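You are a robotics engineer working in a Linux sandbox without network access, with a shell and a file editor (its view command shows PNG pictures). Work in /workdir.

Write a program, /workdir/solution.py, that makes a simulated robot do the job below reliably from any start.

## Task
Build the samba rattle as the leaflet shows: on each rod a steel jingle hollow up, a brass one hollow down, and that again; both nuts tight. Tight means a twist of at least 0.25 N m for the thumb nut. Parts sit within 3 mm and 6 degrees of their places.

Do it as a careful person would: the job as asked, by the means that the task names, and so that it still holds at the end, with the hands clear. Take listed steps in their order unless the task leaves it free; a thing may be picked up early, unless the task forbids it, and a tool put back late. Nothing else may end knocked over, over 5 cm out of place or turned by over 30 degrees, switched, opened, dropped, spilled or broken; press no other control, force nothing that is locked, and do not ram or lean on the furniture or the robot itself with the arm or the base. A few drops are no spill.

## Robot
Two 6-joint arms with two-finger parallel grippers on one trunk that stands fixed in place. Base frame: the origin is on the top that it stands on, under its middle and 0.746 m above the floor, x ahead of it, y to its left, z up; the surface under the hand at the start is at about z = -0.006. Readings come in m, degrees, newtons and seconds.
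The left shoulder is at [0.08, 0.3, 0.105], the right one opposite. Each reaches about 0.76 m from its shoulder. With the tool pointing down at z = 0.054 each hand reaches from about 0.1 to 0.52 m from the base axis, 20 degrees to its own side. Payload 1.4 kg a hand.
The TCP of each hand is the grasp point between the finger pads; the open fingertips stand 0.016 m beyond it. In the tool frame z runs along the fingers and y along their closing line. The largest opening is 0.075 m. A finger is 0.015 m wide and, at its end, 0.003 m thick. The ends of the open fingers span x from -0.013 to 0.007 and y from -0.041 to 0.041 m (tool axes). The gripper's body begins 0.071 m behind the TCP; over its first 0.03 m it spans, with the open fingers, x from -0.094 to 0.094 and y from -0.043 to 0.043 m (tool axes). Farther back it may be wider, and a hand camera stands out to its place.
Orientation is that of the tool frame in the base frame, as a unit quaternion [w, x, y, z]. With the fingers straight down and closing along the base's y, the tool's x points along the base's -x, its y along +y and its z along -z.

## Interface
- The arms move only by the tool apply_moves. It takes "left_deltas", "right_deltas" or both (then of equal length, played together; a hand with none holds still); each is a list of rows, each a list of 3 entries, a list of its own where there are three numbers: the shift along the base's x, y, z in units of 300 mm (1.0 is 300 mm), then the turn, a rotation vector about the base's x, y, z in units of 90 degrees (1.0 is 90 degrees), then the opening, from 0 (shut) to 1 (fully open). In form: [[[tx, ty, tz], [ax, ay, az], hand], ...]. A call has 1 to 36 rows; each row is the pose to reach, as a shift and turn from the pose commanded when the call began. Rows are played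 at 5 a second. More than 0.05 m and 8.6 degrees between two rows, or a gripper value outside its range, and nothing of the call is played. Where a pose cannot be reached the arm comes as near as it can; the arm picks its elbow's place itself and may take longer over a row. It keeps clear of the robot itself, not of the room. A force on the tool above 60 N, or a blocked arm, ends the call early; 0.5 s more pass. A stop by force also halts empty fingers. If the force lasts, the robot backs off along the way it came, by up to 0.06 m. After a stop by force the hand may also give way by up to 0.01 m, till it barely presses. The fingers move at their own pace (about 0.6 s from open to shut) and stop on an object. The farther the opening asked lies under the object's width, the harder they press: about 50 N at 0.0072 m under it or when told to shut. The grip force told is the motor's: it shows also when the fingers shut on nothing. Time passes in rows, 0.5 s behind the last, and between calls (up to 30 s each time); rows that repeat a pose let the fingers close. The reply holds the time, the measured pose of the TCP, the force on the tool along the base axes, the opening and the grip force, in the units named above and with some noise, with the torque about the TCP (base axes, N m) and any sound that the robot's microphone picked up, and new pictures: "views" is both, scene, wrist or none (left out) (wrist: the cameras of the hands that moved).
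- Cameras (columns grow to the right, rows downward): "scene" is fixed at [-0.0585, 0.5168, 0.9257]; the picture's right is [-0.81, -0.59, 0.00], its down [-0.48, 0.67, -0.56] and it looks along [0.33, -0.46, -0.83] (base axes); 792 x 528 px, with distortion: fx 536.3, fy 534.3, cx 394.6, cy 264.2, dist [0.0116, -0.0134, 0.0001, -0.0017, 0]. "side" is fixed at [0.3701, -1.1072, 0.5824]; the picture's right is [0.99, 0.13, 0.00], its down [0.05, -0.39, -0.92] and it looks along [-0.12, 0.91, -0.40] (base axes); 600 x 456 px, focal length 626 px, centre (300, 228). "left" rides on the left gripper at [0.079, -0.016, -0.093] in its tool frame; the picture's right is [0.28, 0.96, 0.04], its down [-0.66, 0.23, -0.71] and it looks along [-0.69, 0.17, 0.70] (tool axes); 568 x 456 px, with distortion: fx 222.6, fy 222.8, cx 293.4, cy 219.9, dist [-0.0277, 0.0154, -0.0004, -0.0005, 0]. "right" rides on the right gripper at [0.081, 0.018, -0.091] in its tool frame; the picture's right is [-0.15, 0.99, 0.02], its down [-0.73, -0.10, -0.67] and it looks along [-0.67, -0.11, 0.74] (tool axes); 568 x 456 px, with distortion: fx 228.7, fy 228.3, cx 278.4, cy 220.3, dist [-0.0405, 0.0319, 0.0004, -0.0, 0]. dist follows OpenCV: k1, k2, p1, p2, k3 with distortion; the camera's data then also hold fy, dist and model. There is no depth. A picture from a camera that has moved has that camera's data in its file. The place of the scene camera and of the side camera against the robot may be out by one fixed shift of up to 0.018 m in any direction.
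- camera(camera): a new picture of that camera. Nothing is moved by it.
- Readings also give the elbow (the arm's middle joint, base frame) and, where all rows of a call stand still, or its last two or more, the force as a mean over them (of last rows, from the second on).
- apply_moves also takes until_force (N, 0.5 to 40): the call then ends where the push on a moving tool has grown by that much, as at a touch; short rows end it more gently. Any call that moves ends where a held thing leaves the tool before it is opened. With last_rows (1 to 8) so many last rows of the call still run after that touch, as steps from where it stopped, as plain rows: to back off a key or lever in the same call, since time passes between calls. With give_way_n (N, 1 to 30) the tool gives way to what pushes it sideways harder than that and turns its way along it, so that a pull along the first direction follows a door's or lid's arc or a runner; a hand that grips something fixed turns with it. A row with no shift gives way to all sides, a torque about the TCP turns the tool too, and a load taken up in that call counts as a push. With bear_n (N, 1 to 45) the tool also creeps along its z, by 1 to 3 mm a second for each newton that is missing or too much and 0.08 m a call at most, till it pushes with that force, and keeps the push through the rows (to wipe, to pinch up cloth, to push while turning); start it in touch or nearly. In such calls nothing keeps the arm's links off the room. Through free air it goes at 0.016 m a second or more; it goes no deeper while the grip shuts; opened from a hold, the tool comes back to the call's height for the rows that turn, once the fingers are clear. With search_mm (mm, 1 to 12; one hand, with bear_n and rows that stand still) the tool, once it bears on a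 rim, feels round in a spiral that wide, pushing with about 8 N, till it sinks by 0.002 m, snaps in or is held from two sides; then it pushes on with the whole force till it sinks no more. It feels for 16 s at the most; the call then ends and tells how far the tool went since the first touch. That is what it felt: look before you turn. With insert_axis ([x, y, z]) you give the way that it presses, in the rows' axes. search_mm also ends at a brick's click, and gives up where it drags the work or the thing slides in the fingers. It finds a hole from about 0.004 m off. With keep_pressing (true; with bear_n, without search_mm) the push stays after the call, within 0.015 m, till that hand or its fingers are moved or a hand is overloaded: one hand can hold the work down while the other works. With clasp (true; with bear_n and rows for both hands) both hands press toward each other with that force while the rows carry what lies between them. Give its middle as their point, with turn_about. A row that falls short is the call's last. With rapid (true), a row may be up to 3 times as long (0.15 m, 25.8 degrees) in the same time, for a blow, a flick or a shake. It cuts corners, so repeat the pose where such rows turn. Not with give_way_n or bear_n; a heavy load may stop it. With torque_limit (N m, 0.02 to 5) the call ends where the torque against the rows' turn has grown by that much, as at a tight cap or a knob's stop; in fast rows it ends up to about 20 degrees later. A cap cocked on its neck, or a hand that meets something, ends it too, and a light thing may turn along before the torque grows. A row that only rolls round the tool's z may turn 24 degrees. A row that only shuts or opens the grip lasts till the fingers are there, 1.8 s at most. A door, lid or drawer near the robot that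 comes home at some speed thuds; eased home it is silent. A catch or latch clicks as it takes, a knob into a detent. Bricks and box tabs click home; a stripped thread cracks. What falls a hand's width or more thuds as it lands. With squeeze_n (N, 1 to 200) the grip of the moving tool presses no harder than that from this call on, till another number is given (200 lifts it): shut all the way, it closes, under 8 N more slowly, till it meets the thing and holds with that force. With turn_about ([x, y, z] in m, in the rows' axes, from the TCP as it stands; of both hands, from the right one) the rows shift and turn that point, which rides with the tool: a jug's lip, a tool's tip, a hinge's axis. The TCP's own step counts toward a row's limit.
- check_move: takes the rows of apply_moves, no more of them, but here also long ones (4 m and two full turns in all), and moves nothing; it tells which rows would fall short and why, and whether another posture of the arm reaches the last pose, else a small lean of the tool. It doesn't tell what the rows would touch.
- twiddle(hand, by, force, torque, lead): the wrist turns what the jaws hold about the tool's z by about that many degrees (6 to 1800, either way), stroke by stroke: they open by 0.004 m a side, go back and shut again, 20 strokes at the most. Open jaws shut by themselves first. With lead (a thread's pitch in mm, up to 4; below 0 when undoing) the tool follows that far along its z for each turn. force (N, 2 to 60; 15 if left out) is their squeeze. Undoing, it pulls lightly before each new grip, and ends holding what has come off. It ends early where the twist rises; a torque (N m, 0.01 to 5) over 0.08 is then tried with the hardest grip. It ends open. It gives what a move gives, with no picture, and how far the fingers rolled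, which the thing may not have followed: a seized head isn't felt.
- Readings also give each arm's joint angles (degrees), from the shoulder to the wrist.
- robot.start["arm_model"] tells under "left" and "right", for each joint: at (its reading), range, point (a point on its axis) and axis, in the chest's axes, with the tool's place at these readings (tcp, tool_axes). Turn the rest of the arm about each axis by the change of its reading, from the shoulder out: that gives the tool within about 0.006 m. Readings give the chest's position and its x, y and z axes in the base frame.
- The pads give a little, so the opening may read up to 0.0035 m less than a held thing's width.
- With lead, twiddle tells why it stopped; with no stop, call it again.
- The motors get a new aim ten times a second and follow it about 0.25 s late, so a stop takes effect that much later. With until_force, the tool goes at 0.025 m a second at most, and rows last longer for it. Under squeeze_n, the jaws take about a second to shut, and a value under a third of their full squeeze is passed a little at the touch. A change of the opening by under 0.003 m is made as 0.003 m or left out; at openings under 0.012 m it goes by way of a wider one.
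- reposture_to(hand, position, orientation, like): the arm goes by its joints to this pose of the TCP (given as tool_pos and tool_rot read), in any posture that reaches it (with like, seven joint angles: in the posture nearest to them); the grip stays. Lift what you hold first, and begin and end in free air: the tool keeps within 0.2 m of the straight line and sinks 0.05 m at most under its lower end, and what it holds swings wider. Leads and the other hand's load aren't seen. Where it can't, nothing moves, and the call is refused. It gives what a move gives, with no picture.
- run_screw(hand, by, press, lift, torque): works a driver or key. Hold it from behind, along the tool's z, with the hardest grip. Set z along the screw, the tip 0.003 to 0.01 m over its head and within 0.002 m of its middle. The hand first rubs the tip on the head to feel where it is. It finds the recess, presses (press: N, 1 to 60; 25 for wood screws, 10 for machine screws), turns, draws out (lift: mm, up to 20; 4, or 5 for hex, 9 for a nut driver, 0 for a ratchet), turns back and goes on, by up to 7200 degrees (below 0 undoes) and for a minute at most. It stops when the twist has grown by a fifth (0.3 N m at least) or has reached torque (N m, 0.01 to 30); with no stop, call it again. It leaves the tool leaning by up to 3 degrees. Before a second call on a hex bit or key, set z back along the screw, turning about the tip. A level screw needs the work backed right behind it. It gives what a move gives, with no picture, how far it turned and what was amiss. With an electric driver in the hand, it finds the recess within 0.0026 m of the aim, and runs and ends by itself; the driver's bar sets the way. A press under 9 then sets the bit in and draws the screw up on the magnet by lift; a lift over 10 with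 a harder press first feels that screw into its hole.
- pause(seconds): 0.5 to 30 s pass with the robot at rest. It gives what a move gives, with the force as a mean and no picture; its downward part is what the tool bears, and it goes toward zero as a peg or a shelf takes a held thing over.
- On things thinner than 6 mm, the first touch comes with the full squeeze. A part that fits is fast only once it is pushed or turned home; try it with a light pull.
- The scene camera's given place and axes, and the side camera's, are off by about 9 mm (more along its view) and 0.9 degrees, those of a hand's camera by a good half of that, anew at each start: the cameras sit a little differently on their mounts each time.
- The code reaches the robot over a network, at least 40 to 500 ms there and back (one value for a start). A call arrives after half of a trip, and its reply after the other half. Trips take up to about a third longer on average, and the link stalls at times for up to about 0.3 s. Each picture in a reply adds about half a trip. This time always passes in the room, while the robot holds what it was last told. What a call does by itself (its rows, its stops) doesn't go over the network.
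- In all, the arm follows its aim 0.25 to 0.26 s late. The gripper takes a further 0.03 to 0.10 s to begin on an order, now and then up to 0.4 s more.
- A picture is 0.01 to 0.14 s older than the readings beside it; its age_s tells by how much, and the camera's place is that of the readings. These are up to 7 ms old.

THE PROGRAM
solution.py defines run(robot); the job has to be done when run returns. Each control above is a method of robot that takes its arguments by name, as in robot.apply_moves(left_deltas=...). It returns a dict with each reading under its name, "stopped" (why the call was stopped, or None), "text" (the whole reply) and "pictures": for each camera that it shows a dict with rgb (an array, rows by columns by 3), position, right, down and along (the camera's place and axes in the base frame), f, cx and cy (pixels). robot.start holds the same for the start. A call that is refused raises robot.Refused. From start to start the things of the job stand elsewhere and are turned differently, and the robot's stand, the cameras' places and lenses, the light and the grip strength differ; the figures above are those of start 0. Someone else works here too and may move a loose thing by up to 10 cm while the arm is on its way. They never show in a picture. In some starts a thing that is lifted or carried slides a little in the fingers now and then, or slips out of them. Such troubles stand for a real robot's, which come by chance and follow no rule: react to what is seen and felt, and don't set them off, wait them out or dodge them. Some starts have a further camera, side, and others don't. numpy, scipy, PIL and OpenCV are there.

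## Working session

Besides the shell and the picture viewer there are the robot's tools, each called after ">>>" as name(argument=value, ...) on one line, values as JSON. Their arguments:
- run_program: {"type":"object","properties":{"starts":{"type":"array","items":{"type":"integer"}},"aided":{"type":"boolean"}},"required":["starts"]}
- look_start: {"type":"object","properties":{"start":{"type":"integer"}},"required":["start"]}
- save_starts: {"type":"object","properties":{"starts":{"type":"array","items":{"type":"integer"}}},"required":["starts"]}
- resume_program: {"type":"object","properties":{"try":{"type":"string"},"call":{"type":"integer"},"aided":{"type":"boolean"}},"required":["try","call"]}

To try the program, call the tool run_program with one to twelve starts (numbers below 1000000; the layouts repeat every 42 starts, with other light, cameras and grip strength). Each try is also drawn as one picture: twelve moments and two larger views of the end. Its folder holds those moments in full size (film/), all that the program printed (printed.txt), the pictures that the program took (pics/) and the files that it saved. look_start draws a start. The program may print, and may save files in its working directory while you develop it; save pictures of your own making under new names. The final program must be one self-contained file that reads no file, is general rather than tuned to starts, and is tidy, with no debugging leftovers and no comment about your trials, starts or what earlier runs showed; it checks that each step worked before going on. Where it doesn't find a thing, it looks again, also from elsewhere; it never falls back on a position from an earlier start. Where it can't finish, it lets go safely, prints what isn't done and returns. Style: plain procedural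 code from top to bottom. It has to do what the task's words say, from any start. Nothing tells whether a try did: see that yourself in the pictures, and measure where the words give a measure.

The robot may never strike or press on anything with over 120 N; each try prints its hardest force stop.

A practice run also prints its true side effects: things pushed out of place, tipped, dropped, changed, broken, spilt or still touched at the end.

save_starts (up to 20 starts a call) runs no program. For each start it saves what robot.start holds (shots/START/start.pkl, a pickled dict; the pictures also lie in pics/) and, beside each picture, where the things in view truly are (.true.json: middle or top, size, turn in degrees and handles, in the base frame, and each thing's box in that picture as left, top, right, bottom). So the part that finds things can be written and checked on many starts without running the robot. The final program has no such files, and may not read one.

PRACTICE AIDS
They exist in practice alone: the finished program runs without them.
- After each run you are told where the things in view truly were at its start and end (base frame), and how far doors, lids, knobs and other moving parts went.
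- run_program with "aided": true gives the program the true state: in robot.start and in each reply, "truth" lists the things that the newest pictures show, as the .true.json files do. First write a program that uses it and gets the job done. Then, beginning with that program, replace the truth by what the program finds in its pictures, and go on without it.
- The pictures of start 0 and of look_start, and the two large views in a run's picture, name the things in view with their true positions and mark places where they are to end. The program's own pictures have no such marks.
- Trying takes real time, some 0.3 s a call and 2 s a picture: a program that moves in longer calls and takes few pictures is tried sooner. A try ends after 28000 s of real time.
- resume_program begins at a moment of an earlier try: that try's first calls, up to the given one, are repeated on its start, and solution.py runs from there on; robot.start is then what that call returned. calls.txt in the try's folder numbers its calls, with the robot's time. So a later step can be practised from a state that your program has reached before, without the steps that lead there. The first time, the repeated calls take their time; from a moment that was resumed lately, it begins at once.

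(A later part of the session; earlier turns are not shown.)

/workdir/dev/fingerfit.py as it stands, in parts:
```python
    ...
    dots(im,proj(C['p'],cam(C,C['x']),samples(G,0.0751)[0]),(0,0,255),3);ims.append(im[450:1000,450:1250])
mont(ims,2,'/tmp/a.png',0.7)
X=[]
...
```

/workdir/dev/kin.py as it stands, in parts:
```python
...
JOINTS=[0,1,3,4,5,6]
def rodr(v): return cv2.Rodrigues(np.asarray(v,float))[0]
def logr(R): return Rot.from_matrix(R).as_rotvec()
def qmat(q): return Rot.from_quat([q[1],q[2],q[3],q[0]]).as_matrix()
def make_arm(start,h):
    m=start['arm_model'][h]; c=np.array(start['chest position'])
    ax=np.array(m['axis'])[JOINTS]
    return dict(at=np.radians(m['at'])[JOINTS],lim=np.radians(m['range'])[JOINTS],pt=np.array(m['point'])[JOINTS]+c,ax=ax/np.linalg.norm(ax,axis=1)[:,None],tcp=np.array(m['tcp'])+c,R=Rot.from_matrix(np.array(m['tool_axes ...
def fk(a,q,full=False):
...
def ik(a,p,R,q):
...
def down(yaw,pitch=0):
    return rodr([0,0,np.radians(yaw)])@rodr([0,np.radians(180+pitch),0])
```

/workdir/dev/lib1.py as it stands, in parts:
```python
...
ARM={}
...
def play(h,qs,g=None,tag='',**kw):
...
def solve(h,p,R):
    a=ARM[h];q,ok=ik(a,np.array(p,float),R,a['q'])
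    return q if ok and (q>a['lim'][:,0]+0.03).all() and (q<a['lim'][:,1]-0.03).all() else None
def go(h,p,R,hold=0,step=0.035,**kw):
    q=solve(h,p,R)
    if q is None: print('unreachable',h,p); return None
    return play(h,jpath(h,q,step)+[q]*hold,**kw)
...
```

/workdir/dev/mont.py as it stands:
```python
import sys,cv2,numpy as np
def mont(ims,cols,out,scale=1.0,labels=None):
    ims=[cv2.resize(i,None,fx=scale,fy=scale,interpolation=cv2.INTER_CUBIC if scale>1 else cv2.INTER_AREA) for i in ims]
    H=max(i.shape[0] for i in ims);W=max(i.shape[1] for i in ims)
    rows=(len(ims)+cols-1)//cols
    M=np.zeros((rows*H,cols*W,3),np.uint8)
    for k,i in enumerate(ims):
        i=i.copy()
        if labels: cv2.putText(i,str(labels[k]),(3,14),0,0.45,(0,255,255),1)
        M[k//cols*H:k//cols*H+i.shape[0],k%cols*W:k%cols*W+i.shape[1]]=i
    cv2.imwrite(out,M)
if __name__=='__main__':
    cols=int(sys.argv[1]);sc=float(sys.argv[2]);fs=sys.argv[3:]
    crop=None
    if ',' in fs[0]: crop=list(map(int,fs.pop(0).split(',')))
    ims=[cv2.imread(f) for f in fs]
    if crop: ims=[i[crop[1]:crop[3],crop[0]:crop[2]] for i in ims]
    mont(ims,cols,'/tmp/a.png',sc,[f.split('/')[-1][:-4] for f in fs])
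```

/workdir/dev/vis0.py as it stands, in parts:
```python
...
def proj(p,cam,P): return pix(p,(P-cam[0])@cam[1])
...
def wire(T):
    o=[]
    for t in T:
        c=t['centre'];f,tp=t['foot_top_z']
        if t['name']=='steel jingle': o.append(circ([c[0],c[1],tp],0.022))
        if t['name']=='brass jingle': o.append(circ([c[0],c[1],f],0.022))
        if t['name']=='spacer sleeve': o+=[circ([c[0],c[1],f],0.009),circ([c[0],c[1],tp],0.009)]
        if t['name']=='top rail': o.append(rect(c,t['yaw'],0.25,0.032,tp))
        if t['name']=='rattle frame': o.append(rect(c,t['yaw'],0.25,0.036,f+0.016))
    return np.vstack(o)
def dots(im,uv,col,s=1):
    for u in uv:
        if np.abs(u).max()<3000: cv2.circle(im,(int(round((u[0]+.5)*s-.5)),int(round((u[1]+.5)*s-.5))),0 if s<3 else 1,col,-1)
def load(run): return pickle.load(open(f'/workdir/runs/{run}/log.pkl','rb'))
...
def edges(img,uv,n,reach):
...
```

```bash
cd /workdir; cat > dev/ba1.py <<'E'
import sys;sys.path.insert(0,'/workdir/dev')
from vis0 import *
from scipy.optimize import least_squares
G,MOUNT,_=pickle.load(open('/workdir/dev/finger.pkl','rb'))
def gripmask(p,mount,op):
    m=np.full(p['rgb'].shape[:2],255,np.uint8)
    g=np.vstack([G.mean(0),[[12,27,-66],[20,27,-75],[20,-45,-75],[-60,-45,-62],[-60,0,-62]]])/1000+[0,op/2,0]
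    for sg in(1,-1): cv2.fillPoly(m,[proj(p,mount,g*[1,sg,1]).astype(np.int32)],0)
    b=np.array([[-60,70,-62],[-60,-70,-62],[10,-70,-140],[10,70,-140]])/1000
    cv2.fillPoly(m,[proj(p,mount,b).astype(np.int32)],0)
    return cv2.erode(m,np.ones((7,7),np.uint8))
def views(run,h):
    L=load(run);st=L[0][2];a=make_arm(st,h);V=[]
    for t,qc,r in L[1:]:
        if h in r['pictures'] and t[0]=='cal':
            q=ik(a,np.array(r[h+'_tool_pos']),qmat(r[h+'_tool_rot']),np.radians(r[h+'_joint angles'])[JOINTS])[0]
            V.append(dict(p=r['pictures'][h],q=q,qj=np.radians(r[h+'_joint angles'])[JOINTS],qc=qc[h],r=r))
    return st,a,V
def camera(a,mount,q):
    p,R=fk(a,q);return p+R@mount[0],R@mount[1]
if __name__=='__main__':
  out={}
  sift=cv2.SIFT_create(contrastThreshold=0.015)
  for s in (0,1,2):
    for h in('left','right'):
        st,a,V=views(f'005_start{s}',h);mount=MOUNT[s,h];mask=gripmask(V[0]['p'],mount,0.075)
        for v in V:
            c=camera(a,mount,v['q']);g=np.arange(-0.4,0.4,0.001)
            X,Y=np.meshgrid(c[0][0]+g,c[0][1]+g);P=np.stack([X,Y,0*X+0.01],-1)
            uv=proj(v['p'],c,P).astype(np.float32)
            im=cv2.remap(cv2.cvtColor(v['p']['rgb'],cv2.COLOR_RGB2GRAY),uv[...,0],uv[...,1],1);m=cv2.erode(cv2.remap(mask,uv[...,0],uv[...,1],0),np.ones((15,15),np.uint8))
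            k=sift.detect(im,m);k=list({(x.pt):x for x in k if x.size<14}.values())
            for x in k:x.angle=0
            k,d=sift.compute(im,k);xy=np.array([x.pt for x in k]).reshape(-1,2)*0.001+c[0][:2]-0.4
            ray=(np.c_[xy,0*xy[:,0]+0.01]-c[0])@c[1];v.update(xy=xy,d=d,ray=ray/np.linalg.norm(ray,axis=1)[:,None])
        I=[];J=[];A=[];B=[]
        for i in range(len(V)):
            for j in range(i):
                u,v=V[i],V[j]
                if len(u['xy'])<3 or len(v['xy'])<3: continue
                D=np.sqrt(np.maximum((u['d']**2).sum(1)[:,None]+(v['d']**2).sum(1)-2*u['d']@v['d'].T,0))+1000*(np.linalg.norm(u['xy'][:,None]-v['xy'],axis=2)>0.06)
                o=np.sort(D,1);b=D.argmin(1);ok=(o[:,0]<0.75*o[:,1])&(o[:,0]<200)&(D.argmin(0)[b]==np.arange(len(b)))
                I+=[i]*ok.sum();J+=[j]*ok.sum();A+=list(u['ray'][ok]);B+=list(v['ray'][b[ok]])
        I,J,A,B=map(np.array,(I,J,A,B))
        def f(x):
            C=[camera(a,mount,v['q']+np.radians(x)) for v in V];c=np.array([k[0] for k in C]);R=np.array([k[1] for k in C])
            u=np.einsum('nij,nj->ni',R[I],A);v=np.einsum('nij,nj->ni',R[J],B);t=c[J]-c[I]
            n1=np.cross(t,u);n2=np.cross(t,v)
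            return np.r_[250*(n1*v).sum(1)/np.sqrt((n1**2).sum(1)+(n2**2).sum(1)),x/3]
        x=np.zeros(6)
        for fs in(8,3,1): x=least_squares(f,x,loss='cauchy',f_scale=fs).x
        print(s,h,len(I),x,np.percentile(np.abs(f(0*x)),50),np.percentile(np.abs(f(x)),[25,50,75,90]))
        out[s,h]=(x,I,J,A,B)
  pickle.dump(out,open('/workdir/dev/ba1.pkl','wb'))
E
time python3 dev/ba1.py
```

```text
0 left 3005 [-0.    0.63 -0.23  3.42 -0.53 -0.54] 3.065189520655357 [0.36 0.92 2.33 8.44]
0 right 3746 [-0.   -0.54  1.12 -0.76  2.37 -0.47] 1.9297794335968383 [ 0.33  0.98  3.55 10.72]
1 left 2657 [ 0.   -0.16 -1.36  0.4   0.42  3.51] 1.7987917566212868 [0.34 0.76 1.76 7.77]
1 right 2352 [-0.   -0.78  1.11 -5.9  -0.96  2.08] 2.9043838246325446 [0.31 0.68 1.42 4.92]
2 left 4240 [ 0.01 -0.4  -1.42  7.22 -0.92 -1.5 ] 4.607610394615602 [ 0.63  1.53  5.5  15.28]
2 right 4449 [ 0.01 -0.03  0.71  2.48 -0.93  0.39] 1.930390599554249 [0.43 1.1  2.98 9.09]
real	0m35.307s
user	0m40.358s
sys	0m5.568s
```

```bash
cd /workdir; cat > dev/ba2.py <<'E'
import sys;sys.path.insert(0,'/workdir/dev')
from ba1 import *
GEO=dict(sr=22,sz=2.0,br=22,bz=-2.0,rl=125,rw=16,rh=10,rp=105,rq=55,rpr=3.7,rqr=2.7,slr=9,slh=45,slhr=3.7,fl=125,fw=18,fh=16,fwb=18,fp=105,fq=55,pr=3,pz=89,pz0=75,qr=2,qz=70)
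def line(a,b,n):
    a=np.array(a,float);b=np.array(b,float);t=(np.arange(n)+.5)[:,None]/n
    return np.c_[a+t*(b-a),np.tile((b-a)/np.linalg.norm(b-a),(n,1))]
def arc(c,r,a0,a1,n):
    t=a0+(a1-a0)*(np.arange(n)+.5)/n
    return np.c_[c[0]+r*np.cos(t),c[1]+r*np.sin(t),c[2]+0*t,-np.sin(t),np.cos(t),0*t]
def sides(x,r,z0,z1,e,n):
    az=np.arctan2(e[1],e[0]-x);d=np.arccos(min(r/np.hypot(e[1],e[0]-x),0.99))
    return np.vstack([line([x+r*np.cos(t),r*np.sin(t),z0],[x+r*np.cos(t),r*np.sin(t),z1],n) for t in(az-d,az+d)])
H=np.pi/2
def model(name,e,g):
    az=np.arctan2(e[1],e[0]);o={}
    if 'jingle' in name:
        k=name[0];r,z=g[k+'r'],g[k+'z']
        o[k+'rim']=np.vstack([arc([0,0,z-.5],r,az-H,az+H,16),arc([0,0,z+.5],r,az+H,az+3*H,16)])
    if name=='top rail':
        l,w=g['rl'],g['rw'];o['rtop']=np.vstack([line([-l,s*w,5],[l,s*w,5],30) for s in(1,-1)]+[line([s*l,-w,5],[s*l,w,5],8) for s in(1,-1)])
        if abs(e[1])>70:s=np.sign(e[1]);o['rbot']=line([-l,s*w,5-g['rh']],[l,s*w,5-g['rh']],20)
        o['rhole']=np.vstack([arc([x,0,5],r,0,4*H,8) for x,r in((-g['rp'],g['rpr']),(g['rp'],g['rpr']),(-g['rq'],g['rqr']),(0,g['rqr']),(g['rq'],g['rqr']))])
    if name=='spacer sleeve':
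        z=g['slh']-22.5;o['sl']=np.vstack([arc([0,0,z],g['slr'],az+H,az+3*H,8),sides(0,g['slr'],-22.5,z,e,8),arc([0,0,-22.5],g['slr'],az-H,az+H,4)]);o['slh']=arc([0,0,z],g['slhr'],0,4*H,8)
    if name=='rattle frame':
        l,w,h=g['fl'],g['fw'],g['fh']
        o['ftop']=np.vstack([line([-l,s*w,h],[l,s*w,h],30) for s in(1,-1) if s*e[1]<18]);o['fend']=np.vstack([line([s*l,-w+2,h],[s*l,w-2,h],8) for s in(1,-1)])
        if abs(e[1])>30:s=np.sign(e[1]);o['fbot']=line([-l,s*g['fwb'],0],[l,s*g['fwb'],0],30)
        for s in(1,-1):
            x=s*g['fp'];a=np.arctan2(e[1],e[0]-s*105)
            o['post%d'%s]=np.vstack([sides(x,g['pr'],77,87,e,4),arc([x,0,g['pz']],g['pr'],a+H,a+3*H,5)])
        for v in o.values(): v[:,2]-=44.5
    return o
def setup():
    B1=pickle.load(open('/workdir/dev/ba1.pkl','rb'));VV=[];OB=[]
    for s in(0,1,2):
        ob=None
        for h in('left','right'):
            st,a,V=views(f'005_start{s}',h);mount=MOUNT[s,h];mask=gripmask(V[0]['p'],mount,0.075)
            if ob is None:
                ob=[dict(name=t['name'],c=np.array(t['centre']),yaw=np.radians(t['yaw']),x=np.zeros(4),i=len(OB)+i) for i,t in enumerate(st['truth'])];OB+=ob
            x=B1[s,h][0].copy()
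            for v in V: v.update(ob=ob,mask=mask,img=v['p']['rgb'].astype(np.float32),key=(s,h))
            best=[]
            for v in V:
                b=cv2.GaussianBlur(v['img'],(0,0),2);v['gr']=np.sqrt((cv2.Sobel(b,-1,1,0)**2+cv2.Sobel(b,-1,0,1)**2).sum(2))
            W=wire(st['truth'])
            def sc(x):
                t=0
                for v in V:
                    u=proj(v['p'],camera(a,mount,v['q']+np.radians(x)),W).astype(np.float32)[None];t+=np.minimum(cv2.remap(v['gr']*(mask>0),u[...,0],u[...,1],1),100).sum()
                return -t
            js=np.arange(-4,4,.25);x[0]=js[np.argmin([sc(np.r_[j,x[1:]]) for j in js])]
            from scipy.optimize import minimize
            x=minimize(sc,x,method='Nelder-Mead',options=dict(maxfev=200,initial_simplex=np.vstack([x,x+np.eye(6)*.5]))).x;print(s,h,x)
            for v in V: v['cam']=camera(a,mount,v['q']+np.radians(x));v['cam0']=v['cam'];del v['gr'],v['img']
            VV+=V
    return VV,OB
def opose(o,x): return o['c']+x[:3]/1000,rodr([0,0,o['yaw']+np.radians(x[3])])
def upd(cam,x): return cam[0]+x[:3]/1000,rodr(np.radians(x[3:]))@cam[1]
def linearize(v,g,reach,full):
    img=v['p']['rgb'].astype(np.float32);out=[]
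    for o in v['ob']:
        c,R=opose(o,o['x']);e=R.T@(v['cam'][0]-c)*1000
        if np.linalg.norm(e)>420 or e[2]/np.linalg.norm(e)<0.4: continue
        md=model(o['name'],e,g);M=np.vstack(list(md.values()));lab=np.concatenate([[k]*len(m) for k,m in md.items()])
        P=M[:,:3]/1000@R.T+c;uv=proj(v['p'],v['cam'],P);t=proj(v['p'],v['cam'],P+M[:,3:]@R.T*1e-4)-uv
        ok=(uv>6).all(1)&(uv<[562,450]).all(1)&((P-v['cam'][0])@v['cam'][1][:,2]>0.03);ok[ok]=v['mask'][uv[ok,1].astype(int),uv[ok,0].astype(int)]>0
        if ok.sum()<6: continue
        P,uv,t=P[ok],uv[ok],t[ok];t/=np.linalg.norm(t,axis=1)[:,None];n=np.c_[t[:,1],-t[:,0]]
        d,st=edges(img,uv,n,reach)
        JP=np.array([((proj(v['p'],v['cam'],P+1e-6*k)-uv)*n).sum(1)*1e3 for k in np.eye(3)]).T
        Jc=np.c_[-JP,-np.cross((P-v['cam'][0])*1000,JP)*np.pi/180];Jo=np.c_[JP,np.cross((P-c)*1000,JP)[:,2]*np.pi/180]
        if 'jingle' in o['name'] or 'sleeve' in o['name']: Jo[:,3]=0
        Jg=np.zeros((len(P),len(g)))
        if full:
            for i,k in enumerate(g):
                if k[0] in {'steel jingle':'s','brass jingle':'b','top rail':'r','spacer sleeve':'s','rattle frame':'fpq'}[o['name']]:
                    M2=np.vstack(list(model(o['name'],e,{**g,k:g[k]+0.01}).values()));Jg[:,i]=((M2-M)[ok,:3]@R.T*JP).sum(1)/0.01
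        out.append((o,d,st,Jc,Jo,Jg,lab[ok],uv))
    return out
if __name__=='__main__':
    VV,OB=setup();g=dict(GEO)
    for it,reach in enumerate((8,6,5,4,4,3,3,3,2,2,2,2)):
        N=len(g)+4*len(OB);Hh=np.zeros((N,N));b=np.zeros(N);stat={};full=it>1
        for v in VV:
            Ls=linearize(v,g,reach,full)
            if not Ls: v['cov']=np.eye(6)*100;continue
            Jc=[];Jx=[];rr=[]
            for o,d,st,jc,jo,jg,lab,uv in Ls:
                w=(st>12)/np.sqrt(1+(d/(reach*0.2))**2)/0.4
                jx=np.zeros((len(d),N));jx[:,:len(g)]=jg;jx[:,len(g)+4*o['i']:][:,:4]=jo
                Jc.append(jc*w[:,None]);Jx.append(jx*w[:,None]);rr.append(d*w)
                for l,x in zip(lab[st>12],d[st>12]): stat.setdefault(l,[]).append(x)
            pw=1/np.array([5,5,5,1,1,1.]);dev=np.r_[(v['cam'][0]-v['cam0'][0])*1000,np.degrees(logr(v['cam'][1]@v['cam0'][1].T))]
            Jc=np.vstack(Jc+[np.diag(pw)]);Jx=np.vstack(Jx+[np.zeros((6,N))]);rr=np.concatenate(rr+[-dev*pw])
            pi=np.linalg.pinv(Jc);v['a']=pi@rr;v['B']=pi@Jx;Jr=Jx-Jc@v['B'];Hh+=Jr.T@Jr;b+=Jr.T@rr;v['cov']=pi@pi.T
        pw=np.r_[np.full(len(g),1/3.),np.tile([30,30,30,10],len(OB))]**2
        cur=np.r_[[g[k]-GEO[k] for k in g],np.concatenate([o['x'] for o in OB])]
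        dx=np.linalg.solve(Hh+np.diag(pw),b-pw*cur)*full
        for i,k in enumerate(g): g[k]+=dx[i]
        for o in OB:o['x']+=dx[len(g)+4*o['i']:][:4]
        for v in VV:
            if 'a' in v: v['cam']=upd(v['cam'],v.pop('a')-v.pop('B')@dx)
        if it%4==3: print(reach,{str(k):round(float(np.median(np.abs(x))),2) for k,x in stat.items()})
    print({k:round(float(x),2) for k,x in g.items()});print(np.std([o['x'] for o in OB],0))
    pickle.dump((VV,OB,g),open('/workdir/dev/ba2.pkl','wb'))
    ims=[]
    for v in VV[12::22][:8]:
        im=v['p']['rgb'][...,::-1].copy()
        for l in linearize(v,g,2,0): dots(im,l[-1],(255,255,0))
        ims.append(im[:300])
    mont(ims,3,'/tmp/a.png',0.9)
E
time python3 dev/ba2.py
```

```text
0 left [-1.32  3.22 -3.26  3.46 -1.14 -1.68]
0 right [ 0.71  0.71 -1.12  0.92  2.61 -0.33]
1 left [ 0.21  0.12 -0.63  0.26  0.58  3.56]
1 right [ 1.53 -2.61  2.32 -3.84 -0.36  3.66]
2 left [-2.63  2.02 -3.33  6.84 -0.95 -2.7 ]
2 right [-2.04  1.43 -1.89  3.97 -1.06 -1.18]
4 {'ftop': 0.25, 'fbot': 0.42, 'post-1': 1.07, 'srim': 0.22, 'fend': 0.4, 'rtop': 0.23, 'rhole': 0.29, 'rbot': 1.29, 'post1': 1.09, 'sl': 0.29, 'brim': 0.62, 'slh': 0.32}
3 {'ftop': 0.2, 'fbot': 0.27, 'post-1': 0.67, 'srim': 0.16, 'fend': 0.23, 'rtop': 0.14, 'rhole': 0.17, 'rbot': 0.18, 'post1': 0.83, 'sl': 0.21, 'slh': 0.21, 'brim': 0.31}
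2 {'ftop': 0.18, 'fbot': 0.23, 'post-1': 0.54, 'srim': 0.15, 'fend': 0.2, 'rtop': 0.12, 'rhole': 0.16, 'rbot': 0.15, 'post1': 0.59, 'sl': 0.19, 'slh': 0.18, 'brim': 0.25}
{'sr': 21.88, 'sz': 2.72, 'br': 21.75, 'bz': -2.7, 'rl': 125.22, 'rw': 16.18, 'rh': 9.79, 'rp': 106.08, 'rq': 56.05, 'rpr': 3.48, 'rqr': 2.82, 'slr': 8.73, 'slh': 45.17, 'slhr': 3.29, 'fl': 124.9, 'fw': 17.83, 'fh': 17.44, 'fwb': 16.99, 'fp': 105.65, 'fq': 55.0, 'pr': 1.99, 'pz': 88.79, 'pz0': 75.0, 'qr': 2.0, 'qz': 70.0}
[0.08 0.06 0.04 0.09]
real	0m28.506s
user	0m45.632s
sys	0m0.548s
```

View /tmp/a.png

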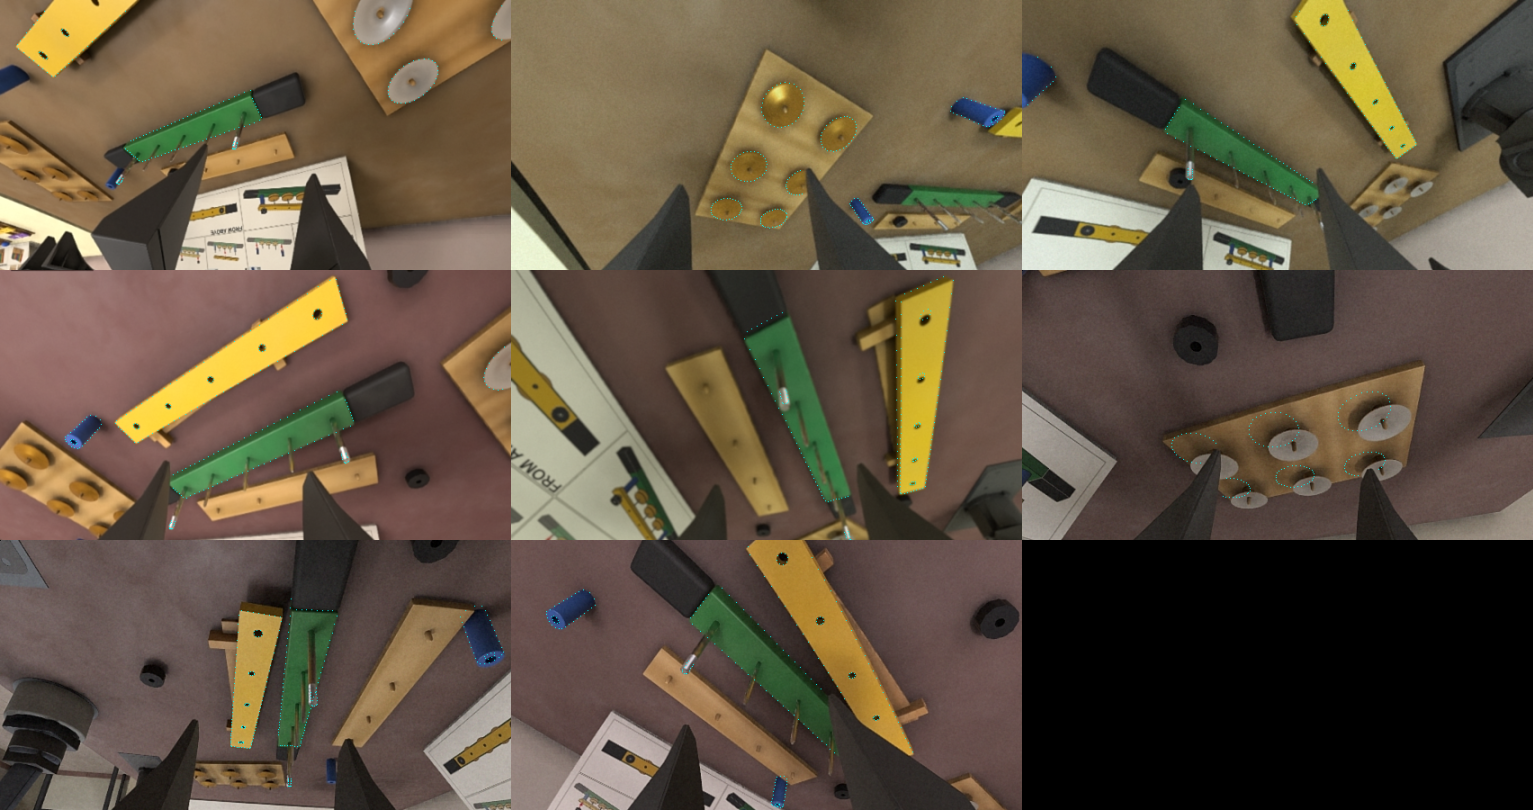

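```bash
cd /workdir; cat > /tmp/t.py <<'E'
import sys;sys.path.insert(0,'/workdir/dev')
from ba2 import *
VV,OB,g=pickle.load(open('/workdir/dev/ba2.pkl','rb'))
out=[]
for key in [(s,h) for s in(0,1,2) for h in('left','right')]:
    st=pickle.load(open(f'shots/{key[0]}/start.pkl','rb'));a=make_arm(st,key[1]);m=MOUNT[key];last=None
    if key in[(2,'left'),(1,'right')]:print(key)
    for v in VV:
        if v['key']!=key: continue
        Ls=linearize(v,g,2,0);d=np.concatenate([l[1] for l in Ls]) if Ls else np.ones(1)
        R=v['cam'][1]@m[1].T;p=v['cam'][0]-R@m[0];q=ik(a,p,R,v['q'])[0]
        dr=np.sign(v['q']-last) if last is not None else np.zeros(6);last=v['q']
        if np.median(np.abs(d))<0.33 and np.sqrt(np.diag(v['cov']))[3:].max()<0.25:
            out.append(dict(key=key,q=v['q'],qc=v['qc'],cam=v['cam'],cov=v['cov'],dr=dr))
            if key in[(2,'left'),(1,'right')]:print(np.degrees(v['q']).round().astype(int),np.degrees(q-v['q']).round(1),''.join('-0+'[int(x)+1] for x in dr))
pickle.dump(out,open('dev/poses.pkl','wb'));print(len(out))
E
python3 /tmp/t.py
```

```text
(1, 'right')
[  0 -23 119  74  86 -53] [-1.2 -5.   2.  -2.4 -1.   1.4] +-+-+-
[ 14 -18 115  79  93  -4] [ 0.5 -5.1  2.5 -3.  -0.5  2.8] ++-+++
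[ 17   9 100  81  93  38] [ 0.6 -4.6  4.4 -5.  -0.   3.1] ++-+++
[ 24   6  93  84 101 -37] [ 1.2 -4.3  3.8 -4.4 -0.5  3.6] +--++-
[ 29   8 100  81 101  37] [ 1.7 -4.2  4.  -4.8 -0.1  4.1] ++-+++
[  2  -5 108  73  85 -68] [-0.2 -4.6  3.1 -3.4 -0.5  1.9] --+---
[ 38  31  59  84  76 -49] [ 2.1 -3.   4.3 -5.6  0.5  4.4] ++-+-+
[ 47  19  78  73  85 -65] [ 2.  -3.4  4.1 -5.3 -0.   4.4] +-+-+-
[ 48   2  96  61  86 -20] [ 2.6 -3.3  2.8 -4.2  1.   4.6] +-+-++
[ 38   7  85  72  77 -81] [ 2.  -3.7  3.5 -4.7  0.2  4. ] -+-+--
[61 15 77 74 94 25] [ 3.1 -2.5  2.9 -4.7  1.3  5.2] ++-+++
[ 39   7  89  67  80 -49] [ 2.1 -3.8  3.6 -4.8  0.4  4.2] --+---
[ 44   5  89  76  80 -13] [ 2.7 -3.7  3.2 -4.8  0.8  5. ] +--+++
[50 10 88 65 84 25] [ 3.1 -3.4  3.5 -5.   1.6  4.8] --+--+
[ 55  24  62  83  92 -71] [ 2.5 -2.6  3.4 -4.8 -0.   4.5] -+-+--
[ 54  21  76  83  80 -21] [ 2.6 -3.4  4.3 -6.1  0.2  4.9] --++-+
[ 42  22  74  81  72 -68] [ 2.1 -4.   5.  -6.2  0.1  4.4] -+----
[ 56 -13 107  67  83  25] [ 4.8 -2.8  1.4 -3.7  2.2  6.5] --+--+
[ 34   8  90  73  70 -66] [ 1.7 -4.1  4.  -5.1 -0.   3.8] -+-+--
[ 47   2 103  59  70  96] [ 2.6 -3.5  3.1 -4.7  1.4  4.7] +-+-++
[56 18 73 73 81 90] [ 2.5 -2.8  3.4 -5.   1.2  4.6] ++-++-
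[57 28 63 81 81 70] [ 2.4 -3.2  4.6 -6.1  1.1  4.9] ++-+--
(2, 'left')
[42 -7 93 85 95 12] [-3.9  3.  -1.8  4.1 -1.  -5.2] ++-+++
[ 40  -5 103  74  94  59] [-3.4  3.6 -2.6  4.6 -0.6 -4.9] -++--+
[36  0 94 80 81  4] [-3.2  3.8 -2.9  5.2 -0.6 -4.3] +-+--+
[32  7 86 84 69 57] [-3.6  4.5 -4.8  7.2 -1.2 -5.5] --+--+
[ 62 -17 115  69 103  21] [-5.8  2.  -0.3  3.2 -1.5 -7. ] +-+-+-
[ 30  -1 104  76  77  18] [-2.8  4.4 -3.6  5.1 -0.5 -4.3] -+-+--
[ 14 -16 111  71  69 -73] [-1.5  3.4 -1.5  3.5 -0.9 -2.9] --+---
[ 46 -37 125  67  96  -9] [-7.1  2.8  0.1  2.1 -3.3 -7.8] +-+-+-
[ 47  -7 101  82  87   4] [-4.4  3.3 -2.2  4.7 -0.5 -5.5] ++-+-+
140
```

```bash
cd /workdir; cat > dev/reg.py <<'E'
import sys;sys.path.insert(0,'/workdir/dev')
from ba2 import *
def cols(a,m,v):
    q=v['q'];p,R,A,P=fk(a,q,True);c=p+R@m[0]
    tw=lambda ax,pt:np.r_[np.cross(ax,c-pt)*1000*np.pi/180,ax]
    tr=lambda d:np.r_[d/np.linalg.norm(d),0,0,0]
    J=np.array([tw(A[i],P[i]) for i in range(6)])
    ms=[(1.3,(P[1]+P[2])/2,1),(1.0,(P[2]+P[3])/2,2),(0.45,P[4],3),(0.4,P[5],4),(0.7,p+R@[-0.035,0,-0.09],5)]
    tau=np.array([sum(mm*9.81*np.cross(cc-P[i],[0,0,-1])@A[i] for mm,cc,k in ms if k>=i) for i in range(6)])
    o={'off':J,'baset':[tr(e) for e in np.eye(3)],'baser':[tw(e,P[0]) for e in np.eye(3)[:2]],
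      'len':[tr(P[2]-P[1]),tr(P[3]-P[2])],'toolt':[tr(e) for e in R.T],'toolr':[tw(e,p) for e in R.T[:2]]}
    for i in range(6):
        o['gain%d'%(i+1)]=[J[i]*(q[i]-a['at'][i])]
        o['back%d'%(i+1)]=[J[i]*v['dr'][i]]
        o['quad%d'%(i+1)]=[J[i]*(q[i]-a['at'][i])**2]
        o['lag%d'%(i+1)]=[J[i]*np.degrees(v['qc'][i]-q[i])]
        if i: o['grav%d'%(i+1)]=[J[i]*tau[i]];o['gsgn%d'%(i+1)]=[J[i]*np.tanh(tau[i]/0.05)]
    return o
def fit(D,names):
    X=np.vstack([d['W']@np.vstack([d['cols'][n] for n in names]).T for d in D]);y=np.concatenate([d['W']@d['y'] for d in D]);w=np.ones(len(y))
    for it in range(5):
        x=np.linalg.solve((X.T*w)@X+np.eye(X.shape[1])/100,(X.T*w)@y);r=(y-X@x).reshape(-1,6);w=np.repeat(1/(1+(r**2).mean(1)/4),6)
    E=np.array([d['y']-np.vstack([d['cols'][n] for n in names]).T@x for d in D])
    return np.log1p((r**2).mean(1)/4).sum(),x,E
def data():
    O=pickle.load(open('/workdir/dev/poses.pkl','rb'));DD={}
    for v in O:
        key=v['key'];st=pickle.load(open(f'/workdir/shots/{key[0]}/start.pkl','rb'));a=make_arm(st,key[1]);m=MOUNT[key];c0=camera(a,m,v['q'])
        v['y']=np.r_[(v['cam'][0]-c0[0])*1000,np.degrees(logr(v['cam'][1]@c0[1].T))];v['cols']=cols(a,m,v)
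        v['W']=np.linalg.cholesky(np.linalg.inv(v['cov']+np.diag([.3,.3,.3,.07,.07,.07])**2)).T;DD.setdefault(key,[]).append(v)
    return DD
if __name__=='__main__':
    DD=data();names=['off']
    for step in range(11):
        F=[fit(D,names) for D in DD.values()];print(names[-1],round(sum(f[0] for f in F),1),np.median(np.abs(np.vstack([f[2] for f in F])),0)*1.5)
        if step==10:break
        sc={n:sum(fit(D,names+[n])[0] for D in DD.values()) for n in DD[0,'left'][0]['cols'] if n not in names};names.append(min(sc,key=sc.get))
    for k,f in zip(DD,F):print(k,len(DD[k]),f[1])
E
python3 dev/reg.py
```

```text
off 256.8 [1.58 2.37 2.15 0.43 0.44 0.22]
baset 161.8 [1.01 0.76 1.1  0.34 0.44 0.22]
baser 117.5 [0.93 0.64 0.91 0.18 0.3  0.22]
toolt 105.6 [1.02 0.69 0.85 0.17 0.3  0.22]
back1 89.1 [0.8  0.45 0.83 0.16 0.3  0.09]
toolr 74.3 [0.68 0.38 0.78 0.16 0.2  0.09]
gsgn4 68.3 [0.68 0.36 0.77 0.16 0.17 0.09]
gsgn5 62.5 [0.68 0.39 0.69 0.11 0.18 0.09]
grav2 59.3 [0.61 0.37 0.63 0.12 0.16 0.08]
grav4 55.1 [0.63 0.41 0.58 0.1  0.15 0.08]
len 53.5 [0.62 0.38 0.58 0.1  0.14 0.08]
(0, 'left') 25 [-0.24  0.43  0.79  2.51 -0.45 -0.52 15.63 -0.9  -2.03 -0.02 -1.29 -0.27 -0.09 -1.07 -0.15  0.12 -0.25  0.05  0.12  0.08  0.72  0.75 -0.06]
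(0, 'right') 29 [ 0.83 -0.7   0.88 -0.26  2.53 -0.21  2.35  2.38 -1.57  0.07 -0.5  -0.62  0.14 -1.93 -0.16 -0.   -0.15  0.17  0.15  0.05  0.18 -0.74  1.  ]
(1, 'left') 30 [ 0.17  0.2   0.27 -1.24  0.36  3.59 -2.43  2.47 -0.29  0.01 -0.85 -0.72 -0.07 -1.4  -0.14  0.05 -0.21  0.14  0.17  0.05  0.41 -0.63 -0.35]
(1, 'right') 22 [  0.17  -0.33   1.03  -5.58  -0.67   2.48 -18.46  -4.19   5.27  -0.18  -0.64  -0.73   0.27  -1.06  -0.11   0.    -0.38   0.07   0.16   0.08   0.32   0.01   1.01]
(2, 'left') 9 [-0.84 -1.69  0.78 -1.28 -1.28 -2.11 24.58 -1.51 -6.28  0.08 -0.09 -1.87 -0.95 -5.34 -0.16 -0.32  0.04  6.94  0.15  0.11  0.8  -3.96  0.69]
(2, 'right') 25 [-0.16  0.42  0.08  3.16 -0.74  0.46 13.52 -1.86 -4.98 -0.17 -1.37 -0.31  0.3   0.07 -0.13 -0.   -0.26  0.09  0.18  0.04  0.59  0.09  1.98]
```

```bash
cd /workdir; python3 - <<'E'
import re
s=open('dev/reg.py').read()
s=s.replace("    for i in range(6):\n        o['gain","""    Mo=sum(mm*9.81*np.cross(cc-P[0],[0,0,-1]) for mm,cc,k in ms)
    o['basesag']=[tw(np.array([1.,0,0]),P[0])*Mo[0]+tw(np.array([0,1.,0]),P[0])*Mo[1]]
    o['basesagy']=[tw(np.array([0,1.,0]),P[0])*Mo[1]]
    o['basery']=[tw(np.array([0,1.,0]),P[0])];o['baserx']=[tw(np.array([1.,0,0]),P[0])]
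    o['wrot']=[tw(e,p) for e in np.eye(3)]
    for i in range(5):
        u=A[i+1];w=np.cross(A[i],A[i+1]) if abs(A[i]@A[i+1])<0.9 else np.cross(P[i+1]-P[i],u);w/=np.linalg.norm(w);z=np.cross(u,w)
        o['lt%d'%(i+1)]=[tr(u),tr(w),tr(z)];o['lr%d'%(i+1)]=[tw(w,P[i+1]),tw(z,P[i+1])]
    for i in range(6):
        o['gain""")
open('dev/reg.py','w').write(s)
s=open('dev/ba2.py').read()
s=s.replace("    VV,OB=setup();g=dict(GEO)\n","""    if len(sys.argv)>1:
        import reg
        VV,OB,g=pickle.load(open('/workdir/dev/ba2.pkl','rb'));DD=reg.data();names=['off','baset','baser'];g.update(pr=2.8,fp=106,fh=17.7,fwb=17.7);GEO.update(g)
        X={k:reg.fit(D,names)[1] for k,D in DD.items()}
        for v in VV:
            key=v['key'];a=make_arm(pickle.load(open(f'/workdir/shots/{key[0]}/start.pkl','rb')),key[1]);v['dr']=np.zeros(6);c=reg.cols(a,MOUNT[key],v)
            v['cam']=v['cam0']=upd(camera(a,MOUNT[key],v['q']),np.vstack([c[n] for n in names]).T@X[key])
    else: VV,OB=setup();g=dict(GEO)
""").replace("[30,30,30,10]","[10,10,10,3]")
open('dev/ba2.py','w').write(s)
E
sed -i 's/if key in\[(2,.left.),(1,.right.)\]/if 0/' /tmp/t.py; cp /tmp/t.py dev/mkposes.py
for i in 1 2; do python3 dev/ba2.py again | tail -3; python3 dev/mkposes.py; done; python3 dev/reg.py
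```

```text
2 {'ftop': 0.18, 'fend': 0.14, 'fbot': 0.18, 'post-1': 0.4, 'srim': 0.11, 'rtop': 0.11, 'rhole': 0.14, 'rbot': 0.13, 'post1': 0.28, 'sl': 0.15, 'slh': 0.15, 'brim': 0.19}
{'sr': 21.88, 'sz': 2.47, 'br': 21.75, 'bz': -3.07, 'rl': 125.09, 'rw': 16.14, 'rh': 9.81, 'rp': 105.99, 'rq': 56.0, 'rpr': 3.5, 'rqr': 2.85, 'slr': 8.73, 'slh': 44.74, 'slhr': 3.3, 'fl': 124.7, 'fw': 17.65, 'fh': 16.91, 'fwb': 17.48, 'fp': 106.0, 'fq': 55.0, 'pr': 2.88, 'pz': 87.35, 'pz0': 75.0, 'qr': 2.0, 'qz': 70.0}
[0.19 0.18 0.21 0.09]
179
2 {'ftop': 0.18, 'fend': 0.14, 'fbot': 0.17, 'post-1': 0.39, 'srim': 0.11, 'rtop': 0.11, 'rhole': 0.14, 'rbot': 0.13, 'post1': 0.28, 'sl': 0.15, 'slh': 0.15, 'brim': 0.19}
{'sr': 21.88, 'sz': 2.45, 'br': 21.75, 'bz': -3.08, 'rl': 125.09, 'rw': 16.14, 'rh': 9.81, 'rp': 105.99, 'rq': 56.0, 'rpr': 3.5, 'rqr': 2.85, 'slr': 8.73, 'slh': 44.74, 'slhr': 3.3, 'fl': 124.7, 'fw': 17.62, 'fh': 16.92, 'fwb': 17.5, 'fp': 106.0, 'fq': 55.0, 'pr': 2.89, 'pz': 87.3, 'pz0': 75.0, 'qr': 2.0, 'qz': 70.0}
[0.19 0.18 0.21 0.09]
179
off 403.9 [2.32 3.52 2.52 0.59 0.36 0.23]
baset 209.1 [0.96 0.71 1.   0.38 0.33 0.21]
baser 137.0 [0.82 0.66 0.55 0.19 0.22 0.21]
back1 118.3 [0.57 0.61 0.56 0.19 0.22 0.09]
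toolt 94.2 [0.51 0.46 0.5  0.19 0.23 0.09]
toolr 69.7 [0.52 0.37 0.51 0.14 0.15 0.1 ]
grav4 60.3 [0.44 0.34 0.43 0.14 0.13 0.1 ]
gsgn5 49.3 [0.42 0.32 0.39 0.09 0.11 0.1 ]
quad2 44.5 [0.44 0.35 0.38 0.08 0.1  0.1 ]
back6 41.8 [0.45 0.33 0.38 0.08 0.1  0.08]
gsgn4 39.1 [0.42 0.31 0.36 0.08 0.1  0.08]
(0, 'left') 30 [-0.19  0.9   0.77  2.51 -0.45 -0.48 15.16 -0.83 -2.23  0.09 -1.39 -0.16 -0.4  -0.16 -1.25  0.08 -0.25  0.6   0.13 -0.26 -0.04  0.06]
(0, 'right') 29 [ 0.87 -0.    0.71 -0.31  2.53 -0.15  2.53  2.   -1.96  0.12 -0.59 -0.15 -0.82  0.32 -1.1   0.03 -0.12  0.21  0.16 -0.48 -0.05  0.18]
(1, 'left') 30 [ 0.22  0.56  0.39 -1.38  0.41  3.65 -2.89  2.45 -0.78  0.02 -0.98 -0.14 -0.76 -0.08 -1.07  0.04 -0.22  0.38  0.17 -0.24 -0.08  0.15]
(1, 'right') 30 [  0.08   0.72   0.04  -4.9   -0.8    2.36 -19.23  -4.39   0.7   -0.18  -0.95  -0.15  -0.91   0.25  -1.91   0.07  -0.36   0.12   0.15  -0.21  -0.03   0.07]
(2, 'left') 30 [-0.31  0.38  0.15  5.54 -0.8  -1.47 24.23  0.08 -5.19 -0.01 -0.55 -0.16 -0.21 -0.37 -1.05  0.17 -0.32  0.72  0.2  -0.21 -0.06  0.03]
(2, 'right') 30 [-0.07  1.18  0.63  2.33 -0.76  0.59 14.03 -2.16 -2.77  0.02 -1.68 -0.14 -0.71  0.42 -0.08  0.06 -0.19  0.58  0.19 -0.2  -0.04  0.11]
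```

```bash
cd /workdir; cat > /tmp/t.py <<'E'
import sys;sys.path.insert(0,'/workdir/dev')
from reg import *
DD=data()
for key,D in DD.items():
    st=pickle.load(open(f'/workdir/shots/{key[0]}/start.pkl','rb'));a=make_arm(st,key[1])
    names=['off','baset','baser','back1','toolt','toolr','gsgn5'];_,x,_=fit(D,names)
    c=cols(a,(np.zeros(3),np.eye(3)),dict(q=a['at'],qc=a['at'],dr=np.zeros(6)))
    print(key,'err at start',np.vstack([c[n] for n in names[:3]]).T@x[:11], x[11:])
    lag=np.degrees([d['qc']-d['q'] for d in D[1:]]);dq=np.degrees(np.diff([d['q'] for d in D],axis=0))
    print('   ',' '.join(f"j{j+1} {lag[dq[:,j]>2,j].mean():.2f}({lag[dq[:,j]>2,j].std():.2f}) {lag[dq[:,j]<-2,j].mean():.2f}({lag[dq[:,j]<-2,j].std():.2f})" for j in range(6)))
E
python3 /tmp/t.py
cat > dev/e3.py <<'E'
def main(robot):
    rng=np.random.default_rng(1)
    h='left';a=ARM[h]
    for p,R in (([0.3,0.45,0.12],down(30,0)),([0.42,0.6,0.12],down(40,-25))):
        go(h,p,R);q0=a['q'].copy()
        for d in list(np.arange(0,2.1,0.2))+list(np.arange(1.8,-2.1,-0.2))+list(np.arange(-1.8,0.1,0.2)):
            play(h,[q0+np.radians(d)],tag='ramp')
        for k in range(4): play(h,[a['q']],tag='still')
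        for k in range(10):
            q=q0+np.radians(rng.uniform(-2,2,6))
            amp=np.radians([0.6,1.4,1.4,0.7,0.7,0.7])
            play(h,[q+amp*s for s in (1,1,-0.85,-.85,0.7,.7,-0.58,-.58,0.46,.46,-0.35,-.35,0.25,.25,0)],tag='dither')
        for k in range(30):
            play(h,[q0+np.radians(rng.uniform(-2,2,6))],tag='rand')
E
cat dev/kin.py dev/lib1.py dev/e3.py > solution.py
```

```text
(0, 'left') err at start [-0.06 -0.53 -1.11 -0.35  2.89 -0.29] [-0.17 -0.47 -0.02 -3.22  0.05 -0.24  0.09]
    j1 18.33(18.64) 27.42(28.92) j2 2.79(10.14) 0.25(10.33) j3 -0.53(8.42) -1.27(10.45) j4 -3.82(2.92) -1.47(5.54) j5 4.69(8.30) 0.13(2.98) j6 9.22(39.73) -5.43(27.09)
(0, 'right') err at start [-0.33 -0.31 -1.49 -2.48 -0.14  1.08] [-0.16 -0.88  0.14 -2.49  0.04 -0.12  0.13]
    j1 0.17(0.21) -0.34(0.21) j2 0.69(0.37) -0.60(0.44) j3 0.49(0.40) -0.80(0.62) j4 0.54(0.32) -0.40(0.29) j5 0.28(0.19) -0.43(0.14) j6 0.40(0.17) -0.46(0.28)
(1, 'left') err at start [-0.55 -0.51 -1.72  0.54 -1.17  3.43] [-0.16 -0.93 -0.07 -2.54  0.04 -0.23  0.12]
    j1 0.32(0.16) -0.34(0.17) j2 0.65(0.25) -0.47(0.46) j3 0.30(0.54) -0.93(0.38) j4 0.70(0.30) -0.40(0.16) j5 0.56(0.16) -0.44(0.15) j6 0.33(0.14) -0.37(0.27)
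(1, 'right') err at start [-0.09  0.56 -2.12  0.56 -5.02 -2.32] [-0.15 -0.97  0.3  -2.41  0.05 -0.38  0.13]
    j1 0.24(0.13) -0.27(0.26) j2 0.59(0.29) -0.57(0.23) j3 0.58(0.41) -0.63(0.39) j4 0.31(0.29) -0.51(0.23) j5 0.52(0.23) -0.49(0.18) j6 0.38(0.28) -0.42(0.19)
(2, 'left') err at start [-0.91  0.94 -1.33 -0.77  5.76 -1.14] [-0.17 -0.38 -0.37 -2.62  0.18 -0.33  0.16]
    j1 0.25(0.18) -0.07(0.14) j2 0.56(0.25) -0.48(0.22) j3 0.40(0.18) -0.76(0.32) j4 0.51(0.43) -0.34(0.28) j5 0.57(0.13) -0.43(0.14) j6 0.40(0.22) -0.28(0.33)
(2, 'right') err at start [-0.46  0.3  -0.25  0.73  2.67 -0.7 ] [-0.14 -0.78  0.27 -1.93  0.09 -0.16  0.16]
    j1 0.21(0.16) -0.23(0.17) j2 0.48(0.23) -0.59(0.24) j3 0.51(0.31) -0.55(0.31) j4 0.34(0.25) -0.51(0.24) j5 0.45(0.13) -0.43(0.12) j6 0.34(0.16) -0.40(0.23)
```

>>> run_program(starts=[1], aided=true)

```text
start 1: the program crashed; ended at 104 s after 86 calls; force stops 0; side effects: none; picture: runs/006_start1/film.png
truly, at the start (base frame, m): rattle frame middle [0.335, 0.052, 0.043], turned -80.0 degrees; steel jingle middle [0.272, 0.379, 0.021], turned 99.0 degrees; steel jingle middle [0.339, 0.419, 0.021], turned 122.0 degrees; steel jingle middle [0.406, 0.459, 0.021], turned 111.0 degrees; steel jingle middle [0.312, 0.31, 0.021], turned -66.0 degrees; steel jingle middle [0.381, 0.35, 0.021], turned -70.0 degrees; steel jingle middle [0.447, 0.391, 0.021], turned -56.0 degrees; brass jingle middle [0.233, -0.228, 0.02], turned -73.0 degrees; brass jingle middle [0.31, -0.212, 0.02], turned -101.0 degrees; brass jingle middle [0.386, -0.194, 0.02], turned 91.0 degrees; brass jingle middle [0.251, -0.306, 0.02], turned 120.0 degrees; brass jingle middle [0.327, -0.289, 0.02], turned -82.0 degrees; brass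 jingle middle [0.404, -0.273, 0.02], turned -91.0 degrees; top rail middle [0.231, 0.057, 0.018], turned 98.0 degrees; spacer sleeve middle [0.229, -0.115, 0.021], turned -116.0 degrees; spacer sleeve middle [0.433, -0.376, 0.021], turned 26.0 degrees
truly, at the end (base frame, m): rattle frame middle [0.335, 0.052, 0.043], turned -80.0 degrees; steel jingle middle [0.272, 0.379, 0.021], turned 99.0 degrees; steel jingle middle [0.339, 0.419, 0.021], turned 122.0 degrees; steel jingle middle [0.406, 0.459, 0.021], turned 111.0 degrees; steel jingle middle [0.312, 0.31, 0.021], turned -66.0 degrees; steel jingle middle [0.381, 0.35, 0.021], turned -70.0 degrees; steel jingle middle [0.447, 0.391, 0.021], turned -56.0 degrees; brass jingle middle [0.233, -0.228, 0.02], turned -73.0 degrees; brass jingle middle [0.31, -0.212, 0.02], turned -101.0 degrees; brass jingle middle [0.386, -0.194, 0.02], turned 91.0 degrees; brass jingle middle [0.251, -0.306, 0.02], turned 120.0 degrees; brass jingle middle [0.327, -0.289, 0.02], turned -82.0 degrees; brass jingle middle [0.404, -0.273, 0.02], turned -91.0 degrees; top rail middle [0.231, 0.057, 0.018], turned 98.0 degrees; spacer sleeve middle [0.229, -0.115, 0.021], turned -116.0 degrees; spacer sleeve middle [0.433, -0.376, 0.021], turned 26.0 degrees
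Traceback (most recent call last):
  File "solution.py", line 76, in run
    try: main(robot)
         ~~~~^^^^^^^
  File "solution.py", line 91, in main
    play(h,[q0+np.radians(rng.uniform(-2,2,6))],tag='rand')
    ~~~~^^^^^^^^^^^^^^^^^^^^^^^^^^^^^^^^^^^^^^^^^^^^^^^^^^^
  File "solution.py", line 52, in play
    r=S['robot'].apply_moves(**{h+'_deltas':rows},**kw)
Refused: row 1 steps farther than a row can; nothing moved
```

```bash
cd /workdir; cat > /tmp/t.py <<'E'
import sys;sys.path.insert(0,'/workdir/dev')
from vis0 import *
L=load('006_start1');h='left';a=make_arm(L[0][2],h);last=0
for k,(t,qc,r) in enumerate(L[1:]):
    qj=np.radians(r[h+'_joint angles'])[JOINTS]
    q=ik(a,np.array(r[h+'_tool_pos']),qmat(r[h+'_tool_rot']),qj)[0]
    if k>92 and k<152 and not 112<k<125:print(t[0][:2],np.degrees(qc[h]-qj),np.degrees(qj-last).round(1),(fk(a,qj)[0]-r[h+'_tool_pos'])*1000)
    last=qj
E
python3 /tmp/t.py
```

```text
(no output)
```

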